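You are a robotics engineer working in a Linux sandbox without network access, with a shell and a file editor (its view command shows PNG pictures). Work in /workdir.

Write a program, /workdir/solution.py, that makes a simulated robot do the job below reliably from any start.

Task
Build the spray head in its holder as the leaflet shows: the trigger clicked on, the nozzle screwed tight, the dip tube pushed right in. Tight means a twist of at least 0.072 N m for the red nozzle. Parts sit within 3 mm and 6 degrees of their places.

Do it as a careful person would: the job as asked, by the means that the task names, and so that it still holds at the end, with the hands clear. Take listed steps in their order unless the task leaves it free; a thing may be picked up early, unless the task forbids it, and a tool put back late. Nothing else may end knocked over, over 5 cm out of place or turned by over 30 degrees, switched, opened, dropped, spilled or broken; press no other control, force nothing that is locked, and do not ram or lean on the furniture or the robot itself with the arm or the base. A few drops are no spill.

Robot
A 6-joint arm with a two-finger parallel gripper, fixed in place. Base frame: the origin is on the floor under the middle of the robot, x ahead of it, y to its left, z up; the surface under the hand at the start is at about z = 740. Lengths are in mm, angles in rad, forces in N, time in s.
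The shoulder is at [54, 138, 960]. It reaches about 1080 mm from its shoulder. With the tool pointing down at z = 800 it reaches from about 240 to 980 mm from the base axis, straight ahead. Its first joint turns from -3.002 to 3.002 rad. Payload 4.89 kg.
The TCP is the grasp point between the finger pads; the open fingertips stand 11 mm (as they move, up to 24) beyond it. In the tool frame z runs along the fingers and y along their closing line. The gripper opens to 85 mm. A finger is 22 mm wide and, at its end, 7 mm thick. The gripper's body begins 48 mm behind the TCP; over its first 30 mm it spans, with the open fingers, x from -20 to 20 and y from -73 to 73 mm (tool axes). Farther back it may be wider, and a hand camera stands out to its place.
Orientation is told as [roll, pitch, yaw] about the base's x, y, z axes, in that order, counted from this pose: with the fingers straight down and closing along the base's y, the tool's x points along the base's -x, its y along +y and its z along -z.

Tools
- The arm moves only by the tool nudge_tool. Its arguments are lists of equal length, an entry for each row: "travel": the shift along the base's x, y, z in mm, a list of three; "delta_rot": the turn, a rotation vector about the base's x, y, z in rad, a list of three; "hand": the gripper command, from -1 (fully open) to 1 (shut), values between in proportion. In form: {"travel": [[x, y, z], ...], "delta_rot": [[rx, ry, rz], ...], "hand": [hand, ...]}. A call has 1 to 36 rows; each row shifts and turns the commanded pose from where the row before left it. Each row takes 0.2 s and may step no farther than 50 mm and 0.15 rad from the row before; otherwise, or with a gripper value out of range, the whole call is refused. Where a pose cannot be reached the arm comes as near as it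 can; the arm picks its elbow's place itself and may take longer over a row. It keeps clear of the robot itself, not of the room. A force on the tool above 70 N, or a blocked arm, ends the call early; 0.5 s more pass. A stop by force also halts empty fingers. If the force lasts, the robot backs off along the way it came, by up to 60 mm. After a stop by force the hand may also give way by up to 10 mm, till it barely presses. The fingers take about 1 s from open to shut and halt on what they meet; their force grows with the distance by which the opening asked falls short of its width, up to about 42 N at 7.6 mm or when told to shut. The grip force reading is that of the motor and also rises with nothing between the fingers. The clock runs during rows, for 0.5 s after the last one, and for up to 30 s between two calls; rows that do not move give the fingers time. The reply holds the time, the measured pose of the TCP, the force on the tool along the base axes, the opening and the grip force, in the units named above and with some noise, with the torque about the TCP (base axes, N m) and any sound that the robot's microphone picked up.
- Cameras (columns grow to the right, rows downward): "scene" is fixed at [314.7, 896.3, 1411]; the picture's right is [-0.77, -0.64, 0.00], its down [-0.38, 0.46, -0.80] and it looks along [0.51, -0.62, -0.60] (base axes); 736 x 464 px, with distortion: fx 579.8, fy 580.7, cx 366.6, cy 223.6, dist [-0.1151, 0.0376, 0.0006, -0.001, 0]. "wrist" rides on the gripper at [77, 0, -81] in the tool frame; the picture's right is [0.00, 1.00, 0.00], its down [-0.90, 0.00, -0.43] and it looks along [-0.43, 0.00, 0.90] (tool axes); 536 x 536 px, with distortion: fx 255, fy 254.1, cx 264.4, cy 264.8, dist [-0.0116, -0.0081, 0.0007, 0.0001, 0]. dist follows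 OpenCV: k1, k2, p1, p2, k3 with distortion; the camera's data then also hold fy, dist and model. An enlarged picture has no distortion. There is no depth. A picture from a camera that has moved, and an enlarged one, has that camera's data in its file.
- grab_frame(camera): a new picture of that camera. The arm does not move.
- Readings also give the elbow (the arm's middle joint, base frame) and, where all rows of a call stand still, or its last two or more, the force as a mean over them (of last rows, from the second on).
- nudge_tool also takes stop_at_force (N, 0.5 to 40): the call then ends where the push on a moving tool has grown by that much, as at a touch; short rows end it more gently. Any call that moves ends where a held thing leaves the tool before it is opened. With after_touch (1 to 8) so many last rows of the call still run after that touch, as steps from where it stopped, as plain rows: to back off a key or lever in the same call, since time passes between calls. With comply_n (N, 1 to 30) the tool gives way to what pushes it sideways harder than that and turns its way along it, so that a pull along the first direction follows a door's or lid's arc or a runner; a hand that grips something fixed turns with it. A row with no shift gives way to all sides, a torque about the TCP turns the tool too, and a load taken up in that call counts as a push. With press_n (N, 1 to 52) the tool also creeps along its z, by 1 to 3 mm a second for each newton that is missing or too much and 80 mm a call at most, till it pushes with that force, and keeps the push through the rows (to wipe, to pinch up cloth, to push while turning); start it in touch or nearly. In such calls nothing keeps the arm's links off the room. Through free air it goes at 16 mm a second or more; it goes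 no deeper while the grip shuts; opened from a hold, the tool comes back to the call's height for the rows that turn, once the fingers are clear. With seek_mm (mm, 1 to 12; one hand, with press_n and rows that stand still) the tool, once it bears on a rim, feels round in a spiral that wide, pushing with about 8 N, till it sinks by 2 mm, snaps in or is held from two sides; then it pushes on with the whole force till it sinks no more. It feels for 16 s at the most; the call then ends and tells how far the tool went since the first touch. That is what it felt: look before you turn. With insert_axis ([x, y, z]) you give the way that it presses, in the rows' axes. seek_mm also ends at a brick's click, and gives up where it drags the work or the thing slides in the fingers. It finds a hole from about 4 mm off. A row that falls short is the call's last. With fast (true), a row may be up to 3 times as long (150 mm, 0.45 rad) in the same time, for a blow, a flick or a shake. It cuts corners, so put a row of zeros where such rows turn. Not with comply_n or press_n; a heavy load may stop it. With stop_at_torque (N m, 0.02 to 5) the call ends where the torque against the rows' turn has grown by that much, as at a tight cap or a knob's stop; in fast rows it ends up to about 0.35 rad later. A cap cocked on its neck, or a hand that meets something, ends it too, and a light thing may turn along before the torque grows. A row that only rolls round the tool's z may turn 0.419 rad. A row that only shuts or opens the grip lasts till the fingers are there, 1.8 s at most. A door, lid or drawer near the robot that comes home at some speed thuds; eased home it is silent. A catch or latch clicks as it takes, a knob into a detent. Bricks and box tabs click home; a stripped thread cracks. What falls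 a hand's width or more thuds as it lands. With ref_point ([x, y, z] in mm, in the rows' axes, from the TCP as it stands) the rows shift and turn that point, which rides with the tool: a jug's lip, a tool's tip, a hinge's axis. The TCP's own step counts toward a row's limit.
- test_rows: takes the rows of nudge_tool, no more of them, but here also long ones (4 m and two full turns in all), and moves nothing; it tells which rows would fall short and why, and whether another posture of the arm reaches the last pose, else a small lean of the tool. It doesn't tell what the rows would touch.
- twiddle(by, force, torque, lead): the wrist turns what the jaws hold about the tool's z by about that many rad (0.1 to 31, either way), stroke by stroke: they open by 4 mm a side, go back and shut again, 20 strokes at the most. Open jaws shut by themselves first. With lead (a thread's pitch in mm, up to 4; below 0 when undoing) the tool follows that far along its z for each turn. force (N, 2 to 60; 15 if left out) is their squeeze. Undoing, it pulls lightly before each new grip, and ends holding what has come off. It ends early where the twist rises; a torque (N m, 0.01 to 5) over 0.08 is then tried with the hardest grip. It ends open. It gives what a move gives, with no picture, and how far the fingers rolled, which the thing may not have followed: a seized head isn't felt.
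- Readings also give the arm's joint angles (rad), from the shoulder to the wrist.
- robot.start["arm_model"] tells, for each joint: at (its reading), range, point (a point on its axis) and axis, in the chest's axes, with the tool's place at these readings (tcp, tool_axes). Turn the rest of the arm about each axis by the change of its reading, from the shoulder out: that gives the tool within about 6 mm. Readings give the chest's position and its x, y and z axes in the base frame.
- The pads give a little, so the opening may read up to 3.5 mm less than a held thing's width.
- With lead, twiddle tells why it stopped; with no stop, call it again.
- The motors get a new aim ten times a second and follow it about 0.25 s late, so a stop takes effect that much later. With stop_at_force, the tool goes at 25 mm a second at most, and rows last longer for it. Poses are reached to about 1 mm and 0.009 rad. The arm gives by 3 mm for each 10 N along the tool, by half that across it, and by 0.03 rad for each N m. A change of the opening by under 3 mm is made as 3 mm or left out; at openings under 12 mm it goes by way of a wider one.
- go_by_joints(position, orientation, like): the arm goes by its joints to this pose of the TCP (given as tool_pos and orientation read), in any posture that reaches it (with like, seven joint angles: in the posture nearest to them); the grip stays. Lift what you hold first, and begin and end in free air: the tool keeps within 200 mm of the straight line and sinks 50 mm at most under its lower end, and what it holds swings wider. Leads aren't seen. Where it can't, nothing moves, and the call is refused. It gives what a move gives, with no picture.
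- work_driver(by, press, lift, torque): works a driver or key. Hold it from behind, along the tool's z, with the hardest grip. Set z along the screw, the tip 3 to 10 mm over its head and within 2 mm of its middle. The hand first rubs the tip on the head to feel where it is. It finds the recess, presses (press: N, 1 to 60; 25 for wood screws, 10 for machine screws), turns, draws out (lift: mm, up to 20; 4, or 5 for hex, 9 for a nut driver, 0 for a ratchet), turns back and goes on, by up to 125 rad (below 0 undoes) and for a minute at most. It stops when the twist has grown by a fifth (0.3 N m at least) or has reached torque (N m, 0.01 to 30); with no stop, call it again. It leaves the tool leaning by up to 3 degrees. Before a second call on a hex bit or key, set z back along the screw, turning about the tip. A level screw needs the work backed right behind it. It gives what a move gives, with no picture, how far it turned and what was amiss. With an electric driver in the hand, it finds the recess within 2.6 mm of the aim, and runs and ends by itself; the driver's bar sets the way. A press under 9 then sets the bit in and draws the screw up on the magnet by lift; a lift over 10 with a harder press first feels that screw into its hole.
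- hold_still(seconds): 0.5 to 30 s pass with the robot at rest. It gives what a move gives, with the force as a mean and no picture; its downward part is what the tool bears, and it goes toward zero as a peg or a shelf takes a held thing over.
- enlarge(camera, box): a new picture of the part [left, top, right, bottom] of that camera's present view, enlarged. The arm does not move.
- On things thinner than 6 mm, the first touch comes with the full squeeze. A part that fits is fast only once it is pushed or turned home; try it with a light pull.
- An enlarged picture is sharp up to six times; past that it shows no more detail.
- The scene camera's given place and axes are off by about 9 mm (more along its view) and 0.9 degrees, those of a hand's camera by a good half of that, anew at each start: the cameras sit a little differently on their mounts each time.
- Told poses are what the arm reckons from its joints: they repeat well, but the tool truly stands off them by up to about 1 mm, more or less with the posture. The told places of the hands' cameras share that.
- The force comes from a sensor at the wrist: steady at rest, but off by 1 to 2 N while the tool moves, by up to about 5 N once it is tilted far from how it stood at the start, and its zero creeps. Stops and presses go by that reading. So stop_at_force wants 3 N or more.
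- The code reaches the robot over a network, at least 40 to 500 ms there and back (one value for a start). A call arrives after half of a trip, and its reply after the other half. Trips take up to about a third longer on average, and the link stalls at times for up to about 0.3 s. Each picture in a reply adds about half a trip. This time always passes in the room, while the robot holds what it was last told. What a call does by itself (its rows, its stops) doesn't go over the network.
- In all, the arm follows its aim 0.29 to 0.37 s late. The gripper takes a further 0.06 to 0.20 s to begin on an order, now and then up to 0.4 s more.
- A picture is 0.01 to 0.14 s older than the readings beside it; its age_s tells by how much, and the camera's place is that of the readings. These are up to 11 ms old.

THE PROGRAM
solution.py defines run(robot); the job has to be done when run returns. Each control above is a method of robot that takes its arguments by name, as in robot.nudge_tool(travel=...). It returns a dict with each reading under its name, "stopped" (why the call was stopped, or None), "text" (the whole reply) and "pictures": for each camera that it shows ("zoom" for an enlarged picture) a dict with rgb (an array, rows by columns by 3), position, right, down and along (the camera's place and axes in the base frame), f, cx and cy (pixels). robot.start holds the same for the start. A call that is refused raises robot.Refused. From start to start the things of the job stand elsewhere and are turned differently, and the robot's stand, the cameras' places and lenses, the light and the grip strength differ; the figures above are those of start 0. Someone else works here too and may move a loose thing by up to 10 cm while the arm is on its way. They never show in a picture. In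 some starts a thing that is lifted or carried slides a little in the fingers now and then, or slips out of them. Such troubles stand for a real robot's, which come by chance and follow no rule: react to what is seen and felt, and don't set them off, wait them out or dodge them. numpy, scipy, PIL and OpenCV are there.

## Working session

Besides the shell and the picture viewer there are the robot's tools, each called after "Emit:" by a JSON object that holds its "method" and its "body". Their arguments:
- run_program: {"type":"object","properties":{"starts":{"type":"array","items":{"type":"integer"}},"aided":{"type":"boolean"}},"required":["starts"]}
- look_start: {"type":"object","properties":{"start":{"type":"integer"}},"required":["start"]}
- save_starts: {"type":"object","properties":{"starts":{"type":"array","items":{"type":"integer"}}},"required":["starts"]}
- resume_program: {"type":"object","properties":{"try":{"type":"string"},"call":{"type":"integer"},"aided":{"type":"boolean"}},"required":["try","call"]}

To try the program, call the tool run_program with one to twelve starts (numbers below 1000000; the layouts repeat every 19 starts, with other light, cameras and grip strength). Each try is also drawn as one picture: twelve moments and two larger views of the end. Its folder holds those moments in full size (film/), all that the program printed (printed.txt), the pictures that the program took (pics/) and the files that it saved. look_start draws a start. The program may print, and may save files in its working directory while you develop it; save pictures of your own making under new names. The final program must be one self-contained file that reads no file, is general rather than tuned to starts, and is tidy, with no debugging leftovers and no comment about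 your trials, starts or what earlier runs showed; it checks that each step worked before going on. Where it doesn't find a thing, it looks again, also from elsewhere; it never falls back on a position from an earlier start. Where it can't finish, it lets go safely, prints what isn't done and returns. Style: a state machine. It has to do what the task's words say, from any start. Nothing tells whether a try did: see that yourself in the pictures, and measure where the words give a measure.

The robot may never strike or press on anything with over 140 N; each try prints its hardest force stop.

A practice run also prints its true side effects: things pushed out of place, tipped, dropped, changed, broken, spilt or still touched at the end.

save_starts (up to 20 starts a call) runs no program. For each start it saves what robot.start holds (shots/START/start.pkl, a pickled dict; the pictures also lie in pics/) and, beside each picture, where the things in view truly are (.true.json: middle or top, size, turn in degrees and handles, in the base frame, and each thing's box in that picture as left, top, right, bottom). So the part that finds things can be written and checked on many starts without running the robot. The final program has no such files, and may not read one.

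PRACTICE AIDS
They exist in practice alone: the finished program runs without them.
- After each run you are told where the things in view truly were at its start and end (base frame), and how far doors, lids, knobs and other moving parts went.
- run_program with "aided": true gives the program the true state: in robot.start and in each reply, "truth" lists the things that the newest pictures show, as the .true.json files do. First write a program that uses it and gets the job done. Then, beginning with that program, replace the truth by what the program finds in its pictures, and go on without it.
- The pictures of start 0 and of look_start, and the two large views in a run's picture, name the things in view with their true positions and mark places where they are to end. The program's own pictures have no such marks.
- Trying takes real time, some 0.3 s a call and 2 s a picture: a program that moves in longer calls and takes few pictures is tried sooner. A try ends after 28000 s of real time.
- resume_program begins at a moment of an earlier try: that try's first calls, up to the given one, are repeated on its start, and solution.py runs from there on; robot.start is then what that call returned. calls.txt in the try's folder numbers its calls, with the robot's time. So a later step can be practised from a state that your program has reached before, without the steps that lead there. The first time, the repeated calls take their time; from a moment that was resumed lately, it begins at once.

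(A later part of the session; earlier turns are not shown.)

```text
[433] STATE release nozzle t=956
[436] STATE inspect nozzle t=962
[442] base 0.569 [-1.2 -0.3 -0. ] 0.029
[442] AFTER nozzle 0.573 0.625 [0.1  0.28] [0.3] 0.025 True TRUE [790.0, 497.0, 844.0] yaw 172.0 tilt 0 TRUE [791.0, 472.0, 809.0] yaw -89.0 tilt 0
[442] STATE find tube t=970
[449] study tube [] ['0.83/0.03/0.8', '0.87/0.03/0.9', '0.87/0.03/0.8', '0.59/-0.06/-5.2', '0.58/-0.06/-5.7', '0.62/-0.06/-5.0', '0.85/0.03/0.8']
[449]   levelled [681.95 114.99 752.64] x->-172.3 z[-0.283  0.959  0.026] middle [660.43 187.86 754.59] TRUE [660.0, 188.0, 754.0] yaw 106.0 tilt 2
[449] STATE plan tube t=984
[449] plan True 1 6.264 15 [668.23 161.46 774.66] x->106.5 z[-0.007  0.025 -1.   ] 6.378 [-20.77   0.    49.  ] x->115.3 z[ 1. -0.  0.]
[449] STATE pick tube t=984
[452] confirm tube False 0.96 [-0.17  0.61  0.  ] -0.001
[452] line up [-0.15  0.61  0.  ] [-0. -0. -0.]
[456] gripped 6.0 35.6 [0.1 0.3 0. ] [-0.01, 0.01, -0.01]
[457] STATE carry tube t=1009
[462] in hand tube 0.7 [-0.1   0.03 -0.  ] [-0. -0. -0.]
[462] in hand tube 0.73 [-0.1  -0.01  1.78] [-0.01 -0.03 -0.  ]
[462] confirm holder False 0.86 [ 0.05  0.05 -0.  ] -0.005
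[462] line up [-0.22 -0.05 -0.  ] [ 0.   -0.   -0.01]
[464] STATE insert tube t=1032
[466] insert 0 0 False out 2.255 [ 0.5 -0.2  1.8]
[466] STATE push_tube tube t=1041
[467] press [ 0.   0.  -0.1] -0.3 [0.5 0.1 2. ] [-0.12, 0.04, 0.01] 6.0
[468] press [0.3 1.1 0. ] 0.1 [ 0.  -0.3  0.3] [-0.08, 0.12, -0.03] 6.0
[469] press [ 0.4  1.4 -0.2] 2.801 [-1.8 -3.   1.4] [-0.12, 0.11, -0.07] 6.0
[470] press [ 0.5  1.5 -0.2] 2.4 [-1.6 -2.6  1.2] [-0.15, 0.12, -0.06] 6.0
[471] press [0.5 1.8 0.1] 5.0 [-1.1 -5.2  0.2] [-0.08, 0.08, -0.01] 6.0
[472] press [0.5 1.9 0. ] 5.5 [-1.4 -5.7  1.4] [-0.12, 0.08, -0.03] 6.0
[473] press [0.7 2.1 0.2] 8.401 [-2.5 -8.6  0.9] [-0.15, 0.13, -0.06] 6.0
[474] STATE release tube t=1052
[477] STATE inspect tube t=1059
[483] base 0.908 [ 0.27  0.38 -0.  ] 0.006
[483] AFTER tube 0.892 0.749 [-1.24 -0.18] [-0.35] 0.008 True TRUE [791.0, 372.0, 789.0] yaw -90.0 tilt 0 TRUE [791.0, 473.0, 809.0] yaw -90.0 tilt 0
[483] STATE finish  t=1068
[487] FINAL body 0.84 0.712 TRUE [791.0, 473.0, 809.0] yaw -90.0 tilt 0
[487] FINAL trigger 0.773 0.633 TRUE [791.0, 465.0, 834.0] yaw -90.0 tilt 0
[487] FINAL nozzle 0.882 0.682 TRUE [791.0, 498.0, 844.0] yaw 171.0 tilt 0
[487] FINAL TRUE [790.0, 420.0, 772.0] yaw -90.0 tilt 0 TRUE [791.0, 372.0, 789.0] yaw -90.0 tilt 0
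done: the spray head is built

start 46: the program ran to its end; ended at 1648 s after 771 calls; force stops 0; side effects: none; picture: runs/022_start46/film.png
truly, at the start (base frame, mm): spray head holder middle [699.0, 351.0, 772.0], turned -78.0 degrees; pump body middle [687.0, 553.0, 785.0], turned 6.0 degrees; steel spring middle [615.0, 41.0, 756.0], turned -123.0 degrees; blue piston middle [546.0, 182.0, 761.0], turned 37.0 degrees; orange swirl pin middle [725.0, 88.0, 759.0], turned 81.0 degrees; white dip tube middle [590.0, 138.0, 764.0], turned -90.0 degrees; green trigger middle [631.0, 500.0, 757.0], turned 5.0 degrees; red nozzle middle [834.0, 38.0, 750.0], turned -95.0 degrees
truly, at the end (base frame, mm): spray head holder middle [700.0, 351.0, 772.0], turned -78.0 degrees; pump body middle [690.0, 402.0, 809.0], turned -77.0 degrees; blue piston middle [690.0, 403.0, 819.0], turned 139.0 degrees; white dip tube middle [582.0, 374.0, 754.0], turned -91.0 degrees; green trigger middle [691.0, 395.0, 834.0], turned -77.0 degrees; red nozzle middle [684.0, 427.0, 844.0], turned -11.0 degrees; blue work board middle [670.0, 320.0, 755.0], turned -90.0 degrees; leaflet middle [929.0, 315.0, 873.0], turned -91.0 degrees
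0.83/1.00/-0.0', '0.82/1.00/0.1']
[712]   levelled [701.4  350.86 748.4 ] x->-78.5 z[-0.  0.  1.] middle [701.4  350.86 771.3 ] TRUE [700.0, 351.0, 772.0] yaw -78.0 tilt 0
[712] STATE replan tube t=1515
[712] STATE carry tube t=1515
[717] in hand tube 0.69 [-0.01 -0.   -0.  ] [0. 0. 0.]
[717] in hand tube 0.64 [-0.06  0.06  2.04] [ 0.01 -0.03  0.  ]
[717] confirm holder False 0.79 [-0.28  0.67  0.  ] 0.002
[717] line up [-0.12  0.69 -0.  ] [-0.  0.  0.]
[719]   stopped: stopped in row 28: the force on the tool changed by as much as was asked; the commanded pose now lies on the row's line, as far along as the tool got
setback: the tube met something above its seat
[721] STATE recover tube t=1538
[722] STATE find tube t=1544
[729] study holder [] ['0.88/1.00/-0.0', '0.44/1.00/-0.0', '0.44/1.00/-0.0', '0.87/1.00/-0.0', '0.86/1.00/-0.3']
[729]   levelled [701.12 350.72 748.81] x->-78.4 z[-0.  0.  1.] middle [701.12 350.72 771.71] TRUE [700.0, 351.0, 772.0] yaw -78.0 tilt 0
[729] STATE replan tube t=1553
[729] STATE put_down tube t=1553
[732]   stopped: stopped in row 11: the force on the tool changed by as much as was asked; the commanded pose now lies on the row's line, as far along as the tool got
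[734] put down [0.52 0.54 0.79]
[737] STATE find tube t=1575
[744] study tube [] ['0.90/0.03/0.7', '0.59/-0.06/-5.1', '0.90/0.03/0.6']
[744]   levelled [584.09 421.99 752.51] x->-7.1 z[-0.011 -1.     0.026] middle [583.23 346.02 754.46] TRUE [582.0, 346.0, 754.0] yaw -91.0 tilt 2
[744] STATE plan tube t=1584
[744] plan True 1 6.353 15 [583.54 373.55 774.52] x->-90.7 z[-0.    -0.026 -1.   ] 6.253 [-20.77   0.    49.  ] x->87.1 z[ 1. -0. -0.]
[744] STATE pick tube t=1584
[747] confirm tube False 0.95 [-0.48 -1.21  0.  ] 0.0
[747] line up [-0.46 -1.21  0.  ] [0. 0. 0.]
[749] confirm tube False 0.95 [-0.22  0.15  0.  ] -0.0
[749] line up [-0.23  0.15  0.  ] [ 0.  0. -0.]
[753] gripped 6.0 29.1 [ 0.5 -0.6  0.7] [0.09, 0.09, 0.0]
[754] STATE carry tube t=1606
[759] in hand tube 0.79 [-1.25  0.04 -0.  ] [-0.  0. -0.]
[759] in hand tube 0.72 [0.01 0.06 1.62] [ 0.01 -0.04 -0.  ]
[759] confirm holder False 0.74 [ 0.08  0.61 -0.  ] 0.001
[759] line up [ 0.38 -0.6   0.  ] [ 0. -0. -0.]
setback: the tube met something above its seat
[762] STATE give_up tube t=1625
not done: tube
[766]   stopped: stopped in row 11: the force on the tool changed by as much as was asked; the commanded pose now lies on the row's line, as far along as the tool got
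[768] put down [ 1.13 -0.09  0.19]

start 47: the program ran to its end; ended at 462 s after 301 calls; force stops 0; side effects: none; picture: runs/022_start47/film.png
truly, at the start (base frame, mm): spray head holder middle [694.0, 381.0, 772.0], turned -79.0 degrees; pump body middle [758.0, 617.0, 785.0], turned 82.0 degrees; steel spring middle [526.0, 58.0, 747.0], turned 177.0 degrees; blue piston middle [791.0, 160.0, 761.0], turned -124.0 degrees; orange swirl pin middle [635.0, 172.0, 759.0], turned 150.0 degrees; white dip tube middle [572.0, 84.0, 765.0], turned 71.0 degrees; green trigger middle [595.0, 513.0, 765.0], turned -90.0 degrees; red nozzle middle [761.0, 47.0, 760.0], turned -113.0 degrees
truly, at the end (base frame, mm): spray head holder middle [694.0, 381.0, 772.0], turned -79.0 degrees; pump body middle [683.0, 432.0, 809.0], turned -78.0 degrees; blue piston middle [684.0, 433.0, 819.0], turned -36.0 degrees; orange swirl pin middle [635.0, 172.0, 759.0], turned 150.0 degrees; white dip tube middle [572.0, 84.0, 765.0], turned 71.0 degrees; green trigger middle [668.0, 529.0, 759.0], turned -50.0 degrees; red nozzle middle [761.0, 47.0, 760.0], turned -113.0 degrees; blue work board middle [670.0, 320.0, 755.0], turned -90.0 degrees; leaflet middle [959.0, 266.0, 873.0], turned -79.0 degrees; orange t-shirt middle [886.0, 773.0, 770.0], its own corners (two of the hem, then the upper outer ends) [[854.0, 762.0, 748.0], [880.0, 755.0, 741.0], [944.0, 687.0, 741.0], [859.0, 873.0, 742.0]], the middle of its top edge [930.0, 790.0, 742.0], 22% lying open

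[248] plan True 1 6.492 32.2 [594.38 541.44 778.35] x->-90.1 z[-0.01  -0.002 -1.   ] 3.434 [-8.   -0.   27.58] x->0.0 z[ 0. -0. -1.]
[248] STATE pick trigger t=376
[251] confirm trigger False 0.84 [0.18 0.05 0.  ] -0.0
[251] line up [0.18 0.05 0.  ] [ 0. -0. -0.]
[255] gripped 0.0 28.7 [0.  0.3 0.6] [-0.03, 0.02, 0.03]
setback: the trigger is not between the fingers
[255] STATE recover trigger t=391
[258] STATE find trigger t=399
[265] study holder [] ['0.45/1.00/-0.0', '0.87/1.00/-0.0', '0.87/1.00/-0.0', '0.45/1.00/-0.0', '0.20/1.00/-0.0', '0.36/1.00/-0.0', '0.87/1.00/-0.3']
[265]   levelled [693.5  381.2  748.14] x->-78.5 z[-0. -0.  1.] middle [693.5  381.2  771.04] TRUE [694.0, 381.0, 772.0] yaw -79.0 tilt 0
[272] study trigger [] ['0.69/0.03/0.1', '0.28/0.01/-5.8', '0.27/0.08/-11.9', '0.24/0.94/-19.7', '0.23/0.91/-9.4', '0.20/-0.90/-17.5', '0.70/0.04/0.7']
[272]   levelled [665.06 554.19 760.93] x->-49.3 z[-0.756 -0.654  0.038] middle [667.37 528.51 759.92] TRUE [668.0, 529.0, 759.0] yaw -50.0 tilt 90
[272] STATE plan trigger t=419
setback: there is no room to grip the trigger
[272] STATE recover trigger t=419
[274] STATE find trigger t=425
[281] study trigger [] ['0.67/0.03/0.6', '0.23/0.01/-17.2', '0.29/0.03/-9.1', '0.20/0.97/-10.0', '0.21/0.97/-11.9', '0.21/0.99/-17.5', '0.63/0.02/0.9']
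[281]   levelled [664.99 554.34 760.88] x->-49.4 z[-0.758 -0.652  0.031] middle [667.24 528.65 759.89] TRUE [668.0, 529.0, 759.0] yaw -50.0 tilt 90
[281] STATE plan trigger t=431
setback: there is no room to grip the trigger
[281] STATE recover trigger t=431
[283] STATE find trigger t=437
[290] study trigger [] ['0.68/0.04/0.4', '0.24/-0.00/-18.0', '0.32/-0.02/-1.6', '0.20/0.96/-17.0', '0.21/0.96/-18.6', '0.22/0.98/-19.5', '0.68/0.04/0.4']
[290]   levelled [665.02 554.28 760.71] x->-49.4 z[-0.757 -0.652  0.037] middle [667.29 528.59 759.87] TRUE [668.0, 529.0, 759.0] yaw -50.0 tilt 90
[290] STATE plan trigger t=444
setback: there is no room to grip the trigger
[290] STATE recover trigger t=444
[292] STATE find trigger t=450
[299] study trigger [] ['0.65/0.03/-0.1', '0.24/0.01/-18.6', '0.33/0.02/-6.7', '0.22/0.98/-12.1', '0.20/0.93/-8.8', '0.21/-0.93/-16.8', '0.66/0.03/-0.0']
[299]   levelled [664.98 554.49 760.43] x->-49.2 z[-0.754 -0.656  0.031] middle [667.35 528.82 759.12] TRUE [668.0, 529.0, 759.0] yaw -50.0 tilt 90
[299] STATE plan trigger t=456
setback: there is no room to grip the trigger
[299] STATE give_up trigger t=456
not done: trigger, pin, nozzle, tube

start 48: the program ran to its end; ended at 835 s after 462 calls; force stops 0; side effects: none; picture: runs/022_start48/film.png
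truly, at the start (base frame, mm): spray head holder middle [534.0, 311.0, 772.0], turned -18.0 degrees; pump body middle [663.0, 537.0, 785.0], turned -54.0 degrees; steel spring middle [438.0, 71.0, 756.0], turned -47.0 degrees; blue piston middle [681.0, 93.0, 761.0], turned -52.0 degrees; orange swirl pin middle [563.0, 175.0, 759.0], turned -161.0 degrees; white dip tube middle [466.0, 139.0, 752.0], turned 147.0 degrees; green trigger middle [495.0, 513.0, 765.0], turned -90.0 degrees; red nozzle middle [697.0, -20.0, 750.0], turned -141.0 degrees; blue work board middle [570.0, 320.0, 755.0], turned -90.0 degrees
truly, at the end (base frame, mm): spray head holder middle [534.0, 310.0, 772.0], turned -18.0 degrees; pump body middle [485.0, 327.0, 809.0], turned -18.0 degrees; blue piston middle [484.0, 328.0, 819.0], turned -63.0 degrees; white dip tube middle [580.0, 295.0, 789.0], turned -19.0 degrees; green trigger middle [492.0, 325.0, 834.0], turned -19.0 degrees; red nozzle middle [461.0, 335.0, 844.0], turned -99.0 degrees; blue work board middle [570.0, 320.0, 755.0], turned -90.0 degrees; leaflet middle [873.0, 413.0, 873.0], turned -90.0 degrees
-0.58  0.  ] 0.026
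[413] AFTER nozzle 0.737 0.716 [0.06 0.29] [-0.17] 0.028 True TRUE [462.0, 334.0, 844.0] yaw -98.0 tilt 0 TRUE [486.0, 327.0, 809.0] yaw -17.0 tilt 0
[413] STATE find tube t=750
[420] study tube [] ['0.84/-0.01/1.6', '0.68/-0.06/-8.0', '0.69/0.09/-12.2', '0.71/-0.03/-5.2', '0.83/-0.01/1.6']
[420]   levelled [530.38  96.56 753.26] x->-121.4 z[-0.837  0.547 -0.007] middle [466.74 138.11 752.71] TRUE [466.0, 139.0, 752.0] yaw 147.0 tilt 0
[420] STATE plan tube t=758
[420] plan True 1 6.7 15 [489.22 123.43 773.67] x->146.9 z[ 0.006 -0.004 -1.   ] 5.744 [-20.77   0.    49.  ] x->107.6 z[ 1. -0.  0.]
[420] STATE pick tube t=758
[423] confirm tube False 0.95 [-1.04  0.52 -0.  ] -0.001
[423] line up [-1.03  0.55 -0.  ] [ 0.  0. -0.]
[427] gripped 5.9 43.2 [-0.8 -0.1  0.2] [0.03, -0.1, 0.02]
[428] STATE carry tube t=776
[434] in hand tube 0.74 [1.36 0.01 0.  ] [ 0.01  0.   -0.  ]
[434] in hand tube 0.67 [ 0.47 -0.08  2.57] [-0.01 -0.02 -0.  ]
[434] confirm holder False 0.87 [-0.16  1.09 -0.  ] -0.011
[434] line up [-1.58  1.14 -0.  ] [-0.01  0.   -0.01]
[438] in hand tube 0.73 [ 0.07 -0.   -0.  ] [0. 0. 0.]
[438] in hand tube 0.72 [-0.9  -0.03  2.55] [-0.   -0.02 -0.  ]
[438] confirm holder False 0.86 [ 0.1   0.06 -0.  ] -0.0
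[438] line up [ 0.04  0.1  -0.  ] [-0.  0. -0.]
[440] STATE insert tube t=800
[442] insert 0 0 False out 3.041 [ 0.4 -0.6  2.7]
[442] STATE push_tube tube t=807
[443] press [-1.1  0.5  0. ] -0.57 [-0.1 -0.3  0.1] [0.04, -0.02, 0.02] 5.9
[444] press [-2.   0.5  0. ] 0.119 [0.8 0.2 2.6] [0.04, -0.06, 0.01] 5.9
[445] press [-2.4  0.7  0. ] 1.457 [ 1.7 -1.3  0.7] [0.02, -0.11, 0.05] 5.9
[446] press [-2.5  0.8  0. ] 1.997 [ 2.1 -1.8  2.5] [0.02, -0.1, 0.04] 5.9
[447] press [-2.5  0.5  0.1] 5.438 [ 5.6 -2.2  1.9] [0.06, -0.16, 0.02] 5.9
[448] press [-2.7  0.7  0.3] 7.684 [ 7.7 -3.   1.8] [0.01, -0.25, 0.02] 5.9
[449] STATE release tube t=815
[452] STATE inspect tube t=821
[458] base 0.875 [-0.28 -0.81 -0.  ] 0.007
[458] AFTER tube 0.911 0.775 [0.13 0.01] [-0.13] 0.007 True TRUE [580.0, 295.0, 789.0] yaw -19.0 tilt 0 TRUE [485.0, 327.0, 809.0] yaw -18.0 tilt 0
[458] STATE finish  t=829
[462] FINAL body 0.816 0.7 TRUE [485.0, 327.0, 809.0] yaw -18.0 tilt 0
[462] FINAL trigger 0.926 0.648 TRUE [492.0, 325.0, 834.0] yaw -19.0 tilt 0
[462] FINAL nozzle 0.873 0.694 TRUE [461.0, 335.0, 844.0] yaw -99.0 tilt 0
[462] FINAL TRUE [534.0, 310.0, 772.0] yaw -18.0 tilt 0 TRUE [580.0, 295.0, 789.0] yaw -19.0 tilt 0
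done: the spray head is built

start 49: the program ran to its end; ended at 654 s after 319 calls; force stops 0; side effects: none; picture: runs/022_start49/film.png
truly, at the start (base frame, mm): spray head holder middle [637.0, 264.0, 772.0], turned -106.0 degrees; pump body middle [717.0, 513.0, 785.0], turned 84.0 degrees; steel spring middle [595.0, 17.0, 756.0], turned -142.0 degrees; blue piston middle [589.0, 119.0, 761.0], turned -30.0 degrees; orange swirl pin middle [665.0, 54.0, 759.0], turned -133.0 degrees; white dip tube middle [496.0, 163.0, 754.0], turned -109.0 degrees; green trigger middle [576.0, 440.0, 757.0], turned -53.0 degrees; red nozzle middle [763.0, -8.0, 750.0], turned -89.0 degrees; blue work board middle [612.0, 272.0, 755.0], turned -91.0 degrees
truly, at the end (base frame, mm): spray head holder middle [637.0, 264.0, 772.0], turned -106.0 degrees; pump body middle [652.0, 315.0, 809.0], turned -106.0 degrees; white dip tube middle [625.0, 217.0, 789.0], turned -106.0 degrees; green trigger middle [650.0, 307.0, 834.0], turned -105.0 degrees; red nozzle middle [658.0, 339.0, 844.0], turned -143.0 degrees; blue work board middle [612.0, 272.0, 755.0], turned -91.0 degrees; leaflet middle [933.0, 263.0, 873.0], turned -82.0 degrees
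 stopped: the twist at the wrist rose to the torque asked for
[267] twiddled {'stopped': 'the twist at the wrist rose to the torque asked for', 'heard': None, 'fingers rolled': 12.898, 'strokes': 7, 'width': 31.9}
[267] STATE release nozzle t=557
[270] STATE inspect nozzle t=563
[276] base 0.736 [ 0.05 -0.3  -0.  ] 0.021
[276] AFTER nozzle 0.809 0.734 [-0.06  0.05] [-0.16] 0.014 True TRUE [658.0, 339.0, 844.0] yaw -141.0 tilt 0 TRUE [652.0, 314.0, 809.0] yaw -104.0 tilt 0
[276] STATE find tube t=570
[283] study tube [] ['0.84/0.10/-9.6', '0.91/0.03/0.2', '0.45/-0.01/-6.8', '0.48/0.02/-6.9', '0.91/0.03/0.2']
[283]   levelled [520.93 234.89 752.02] x->-129.2 z[-0.322 -0.947  0.025] middle [496.5  162.95 753.95] TRUE [496.0, 163.0, 754.0] yaw -109.0 tilt 2
[283] STATE plan tube t=579
[283] plan True 1 6.369 15 [505.35 189.01 774.02] x->-108.8 z[-0.008 -0.024 -1.   ] 6.44 [-20.77   0.    49.  ] x->104.6 z[ 1. -0.  0.]
[283] STATE pick tube t=579
[286] confirm tube False 0.93 [-0.52 -0.55  0.  ] -0.001
[286] line up [-0.56 -0.53  0.  ] [ 0. -0. -0.]
[290] gripped 6.1 35.3 [ 0.7 -0.1  1.1] [0.02, 0.08, 0.0]
[291] STATE carry tube t=599
[296] in hand tube 0.78 [-0.55 -0.    0.  ] [-0.  0. -0.]
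[296] in hand tube 0.72 [0.6  0.08 1.31] [ 0.   -0.03  0.  ]
[296] confirm holder False 0.95 [ 0.18  0.73 -0.  ] -0.001
[296] line up [-0.07  0.22  0.  ] [-0. -0. -0.]
[298] STATE insert tube t=616
[300] insert 0 0 False out 2.211 [ 0.4 -0.3  1.8]
[300] STATE push_tube tube t=624
[301] press [0.  0.  0.1] -0.042 [ 0.2 -0.2  1.8] [0.03, 0.05, -0.01] 6.1
[302] press [-0.4  1.4  0. ] 0.126 [ 1.  -0.6  1.6] [0.08, 0.12, 0.0] 6.1
[303] press [-0.1  1.7  0. ] 1.895 [-0.2 -2.1  1.9] [-0.02, 0.12, 0.02] 6.1
[304] press [-0.2  2.  -0.2] 4.672 [-0.5 -4.9  2.3] [0.06, 0.17, 0.02] 6.1
[305] press [-0.1  2.3  0.2] 7.226 [-1.4 -7.3  2. ] [0.01, 0.12, 0.0] 6.1
[306] STATE release tube t=631
[309] STATE inspect tube t=638
[315] base 0.912 [-0.08 -0.58  0.  ] 0.001
[315] AFTER tube 0.869 0.764 [-0.7  -0.32] [-0.32] 0.006 True TRUE [625.0, 217.0, 789.0] yaw -106.0 tilt 0 TRUE [652.0, 315.0, 809.0] yaw -106.0 tilt 0
[315] STATE finish  t=646
[319] FINAL body 0.864 0.705 TRUE [652.0, 315.0, 809.0] yaw -106.0 tilt 0
[319] FINAL trigger 0.854 0.635 TRUE [650.0, 307.0, 834.0] yaw -105.0 tilt 0
[319] FINAL nozzle 0.826 0.7 TRUE [658.0, 339.0, 844.0] yaw -143.0 tilt 0
[319] FINAL TRUE [637.0, 264.0, 772.0] yaw -106.0 tilt 0 TRUE [625.0, 217.0, 789.0] yaw -106.0 tilt 0
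done: the spray head is built
```

```bash
cd /workdir; dev/rep.py 022
```

```text
== 022_start38 layout 0 calls 5 t 6 | put_downs [] | [5] STATE survey body t=6
== 022_start39 layout 1 calls 621 t 1136 | put_downs ['tube', 'tube'] | ['not done: tube']
     294 setback: the tube has slid in the fingers
     308 setback: the tube has slid in the fingers
     378 setback: the tube is not home
     427 setback: the tube is not home
     434 setback: the tube is not between the fingers
     444 setback: the tube is not where it was
     460 setback: the tube is not to be seen
     481 setback: what looked like the tube is something else
     502 setback: what looked like the tube is something else
     523 setback: what looked like the tube is something else
     544 setback: what looked like the tube is something else
     558 setback: the tube is not to be seen
     579 setback: what looked like the tube is something else
     600 setback: what looked like the tube is something else
     621 setback: what looked like the tube is something else
     off: body[ -8 -36 -23] spring[-13 -30 -13] piston[ -2 -43 -39] trigger[ 5 -50 -57] pin[ 15 -70 -77] nozzle[ 17 -72 -81] tube[-6 0 -3]
== 022_start40 layout 2 calls 5 t 7 | put_downs [] | [5] STATE survey body t=7
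== 022_start41 layout 3 calls 282 t 530 | put_downs [] | ['not done: spring, piston, trigger, pin, nozzle, tube']
     40 setback: a move fell short (stopped in row 20: the held thing left the tool; the commanded pose is now the measured one)
     90 setback: there is no room to grip the spring
     99 setback: there is no room to grip the spring
     108 setback: there is no room to grip the spring
     117 setback: what looked like the spring is something else
     131 setback: the spring is not where it was
     147 setback: the spring is not where it was
     163 setback: the spring is not where it was
     179 setback: the spring is not where it was
     195 setback: the spring is not where it was
     211 setback: the spring is not where it was
     227 setback: the spring is not where it was
     243 setback: the spring is not where it was
     266 setback: what looked like the spring is something else
     280 setback: the spring is not where it was
     off: body[0 0 0] spring[ 71 128 -54] piston[238 -41 -58] trigger[-148 -95 -69] pin[145 112 -82] nozzle[381 135 -94] tube[ 93 -101 -23]
== 022_start42 layout 4 calls 353 t 546 | put_downs [] | ['not done: piston, trigger, pin, nozzle, tube']
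     [105]   TEXT heard: thud
     105 setback: a move fell short (stopped in row 8: the held thing left the tool; the commanded pose is now the measured one)
     122 setback: what looked like the piston is something else
     136 setback: the piston is not to be seen
     157 setback: what looked like the piston is something else
     171 setback: the piston is not to be seen
     192 setback: what looked like the piston is something else
     206 setback: the piston is not to be seen
     227 setback: what looked like the piston is something else
     241 setback: the piston is not to be seen
     262 setback: what looked like the piston is something else
     276 setback: the piston is not to be seen
     297 setback: what looked like the piston is something else
     311 setback: the piston is not to be seen
     332 setback: what looked like the piston is something else
     353 setback: what looked like the piston is something else
     off: body[ 1 -1 0] spring[1 0 0] piston[-109 -146 -66] trigger[301 31 -77] pin[ 21 113 -82] nozzle[-139 -106 -84] tube[-234 100 -37]
== 022_start43 layout 5 calls 408 t 787 | put_downs ['spring', 'pin', 'nozzle', 'tube'] | ['done: the spray head is built']
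     262 setback: the fingers met something on the way down to the nozzle
     279 setback: the fingers met something on the way down to the nozzle
     off: body[0 0 0] spring[-1 -2 0] piston[-1 0 0] trigger[0 0 0] pin[-1 0 0] nozzle[-1 0 0] tube[0 1 0]
== 022_start44 layout 6 calls 337 t 610 | put_downs ['tube'] | ['done: the spray head is built']
     73 setback: a move fell short (stopped in row 4: the held thing left the tool; the commanded pose is now the measured one)
     131 setback: the piston met something above its seat
     off: body[0 0 0] spring[-2 -1 0] piston[0 0 0] trigger[ 0 -1 0] pin[-1 0 0] nozzle[-1 0 0] tube[ 1 -1 0]
== 022_start45 layout 7 calls 483 t 1068 | put_downs ['body', 'trigger', 'trigger', 'trigger'] | ['done: the spray head is built']
     154 setback: there is no room to grip the trigger
     163 setback: there is no room to grip the trigger
     183 setback: the body has moved
     194 setback: the body has moved
     230 setback: the body has moved
     241 setback: the body has moved
     277 setback: the body has moved
     288 setback: the body has moved
     405 setback: the nozzle has moved
     off: body[-1 1 0] spring[-1 0 0] piston[-1 1 0] trigger[0 1 0] pin[-1 1 0] nozzle[-1 1 0] tube[0 1 0]
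== 022_start46 layout 8 calls 762 t 1625 | put_downs ['trigger', 'nozzle', 'nozzle', 'tube', 'tube', 'tube', 'tube', 'tube', 'tube'] | ['not done: tube']
     111 setback: a move fell short (stopped in row 6: the held thing left the tool; the commanded pose is now the measured one)
     366 setback: the tube met something above its seat
     387 setback: the tube met something above its seat
     431 setback: the tube met something above its seat
     448 setback: the tube met something above its seat
     490 setback: the tube met something above its seat
     507 setback: the tube met something above its seat
     [542]   TEXT heard: thud
     542 setback: a move fell short (stopped in row 11: the held thing left the tool; the commanded pose is now the measured one)
     572 setback: the tube met something above its seat
     596 setback: the tube met something above its seat
     641 setback: the tube met something above its seat
     661 setback: the tube met something above its seat
     702 setback: the tube met something above its seat
     719 setback: the tube met something above its seat
     759 setback: the tube met something above its seat
     off: body[0 1 0] spring[-1 1 0] piston[0 1 0] trigger[0 0 0] pin[1 0 0] nozzle[0 0 0] tube[ -95 -111 -35]
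== 022_start47 layout 9 calls 299 t 456 | put_downs [] | ['not done: trigger, pin, nozzle, tube']
     66 setback: there is no room to grip the spring
     83 setback: the fingers met something on the way down to the spring
     96 setback: there is no room to grip the spring
     107 setback: there is no room to grip the spring
     118 setback: there is no room to grip the spring
     129 setback: there is no room to grip the spring
     140 setback: there is no room to grip the spring
     151 setback: there is no room to grip the spring
     162 setback: there is no room to grip the spring
     173 setback: there is no room to grip the spring
     255 setback: the trigger is not between the fingers
     272 setback: there is no room to grip the trigger
     281 setback: there is no room to grip the trigger
     290 setback: there is no room to grip the trigger
     299 setback: there is no room to grip the trigger
     off: body[ 0 -1 0] spring[0 1 0] piston[0 0 0] trigger[-106  3 -75] pin[271 -98 -82] nozzle[418  2 -84] tube[ 220 -176 -24]
== 022_start48 layout 10 calls 458 t 829 | put_downs ['spring', 'nozzle', 'nozzle', 'nozzle'] | ['done: the spray head is built']
     89 setback: the fingers met something on the way down to the spring
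     197 setback: a move fell short (stopped in row 5: the held thing left the tool; the commanded pose is now the measured one)
     324 setback: a move fell short (stopped in row 6: the held thing left the tool; the commanded pose is now the measured one)
     off: body[0 1 0] spring[1 1 0] piston[0 2 0] trigger[0 1 0] pin[0 1 0] nozzle[0 1 0] tube[0 0 0]
== 022_start49 layout 11 calls 315 t 646 | put_downs ['nozzle', 'nozzle'] | ['done: the spray head is built']
     off: body[-1 0 0] spring[-1 -1 0] piston[-1 0 0] trigger[0 1 0] pin[-1 0 0] nozzle[-1 0 0] tube[0 1 0]
```

```bash
cd /workdir; ls; ls runs | tail -30; wc -l src/*.py dev/*.py; free -m; nproc
```

```text
dev
mont.py
pics
runs
shots
solution.py
src
start0
007_start36
007_start37
008_start0
009_start6
010_start6
011_start6
012_start6
013_start6
014_start6
015_start6
016_start21
016_start23
016_start6
017_start6
018_start6
019_start23
020_start21
021_start21
022_start38
022_start39
022_start40
022_start41
022_start42
022_start43
022_start44
022_start45
022_start46
022_start47
022_start48
022_start49
   229 src/a_geom.py
   180 src/b_fit.py
   281 src/c_world.py
   157 src/d_arm.py
   168 src/e_plan.py
   464 src/f_job.py
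    37 dev/base.py
    43 dev/cal0.py
    78 dev/dbg.py
    19 dev/e1.py
    44 dev/e2.py
    36 dev/e3.py
    33 dev/e4.py
    15 dev/e5.py
     5 dev/ed.py
   134 dev/fit0.py
    16 dev/ld.py
    31 dev/ld2.py
    17 dev/m1.py
    13 dev/m2.py
    15 dev/m3.py
    43 dev/m4.py
    16 dev/m5.py
    27 dev/m6.py
    10 dev/mk.py
     9 dev/ov.py
    23 dev/rec.py
    21 dev/rep.py
    16 dev/sh.py
    14 dev/show.py
    17 dev/t_cal.py
    36 dev/t_col.py
    19 dev/t_hand.py
    42 dev/t_he.py
    21 dev/t_insp.py
    30 dev/t_insp2.py
    26 dev/t_mos.py
    25 dev/t_rest.py
    19 dev/t_spot.py
    21 dev/t_spot2.py
    10 dev/t_tube.py
    49 dev/x1.py
    13 dev/x2.py
    24 dev/x3.py
    17 dev/x4.py
    16 dev/x5.py
  2579 total
               total        used        free      shared  buff/cache   available
Mem:            3984         349        2310          13        1556        3635
Swap:              0           0           0
2
```

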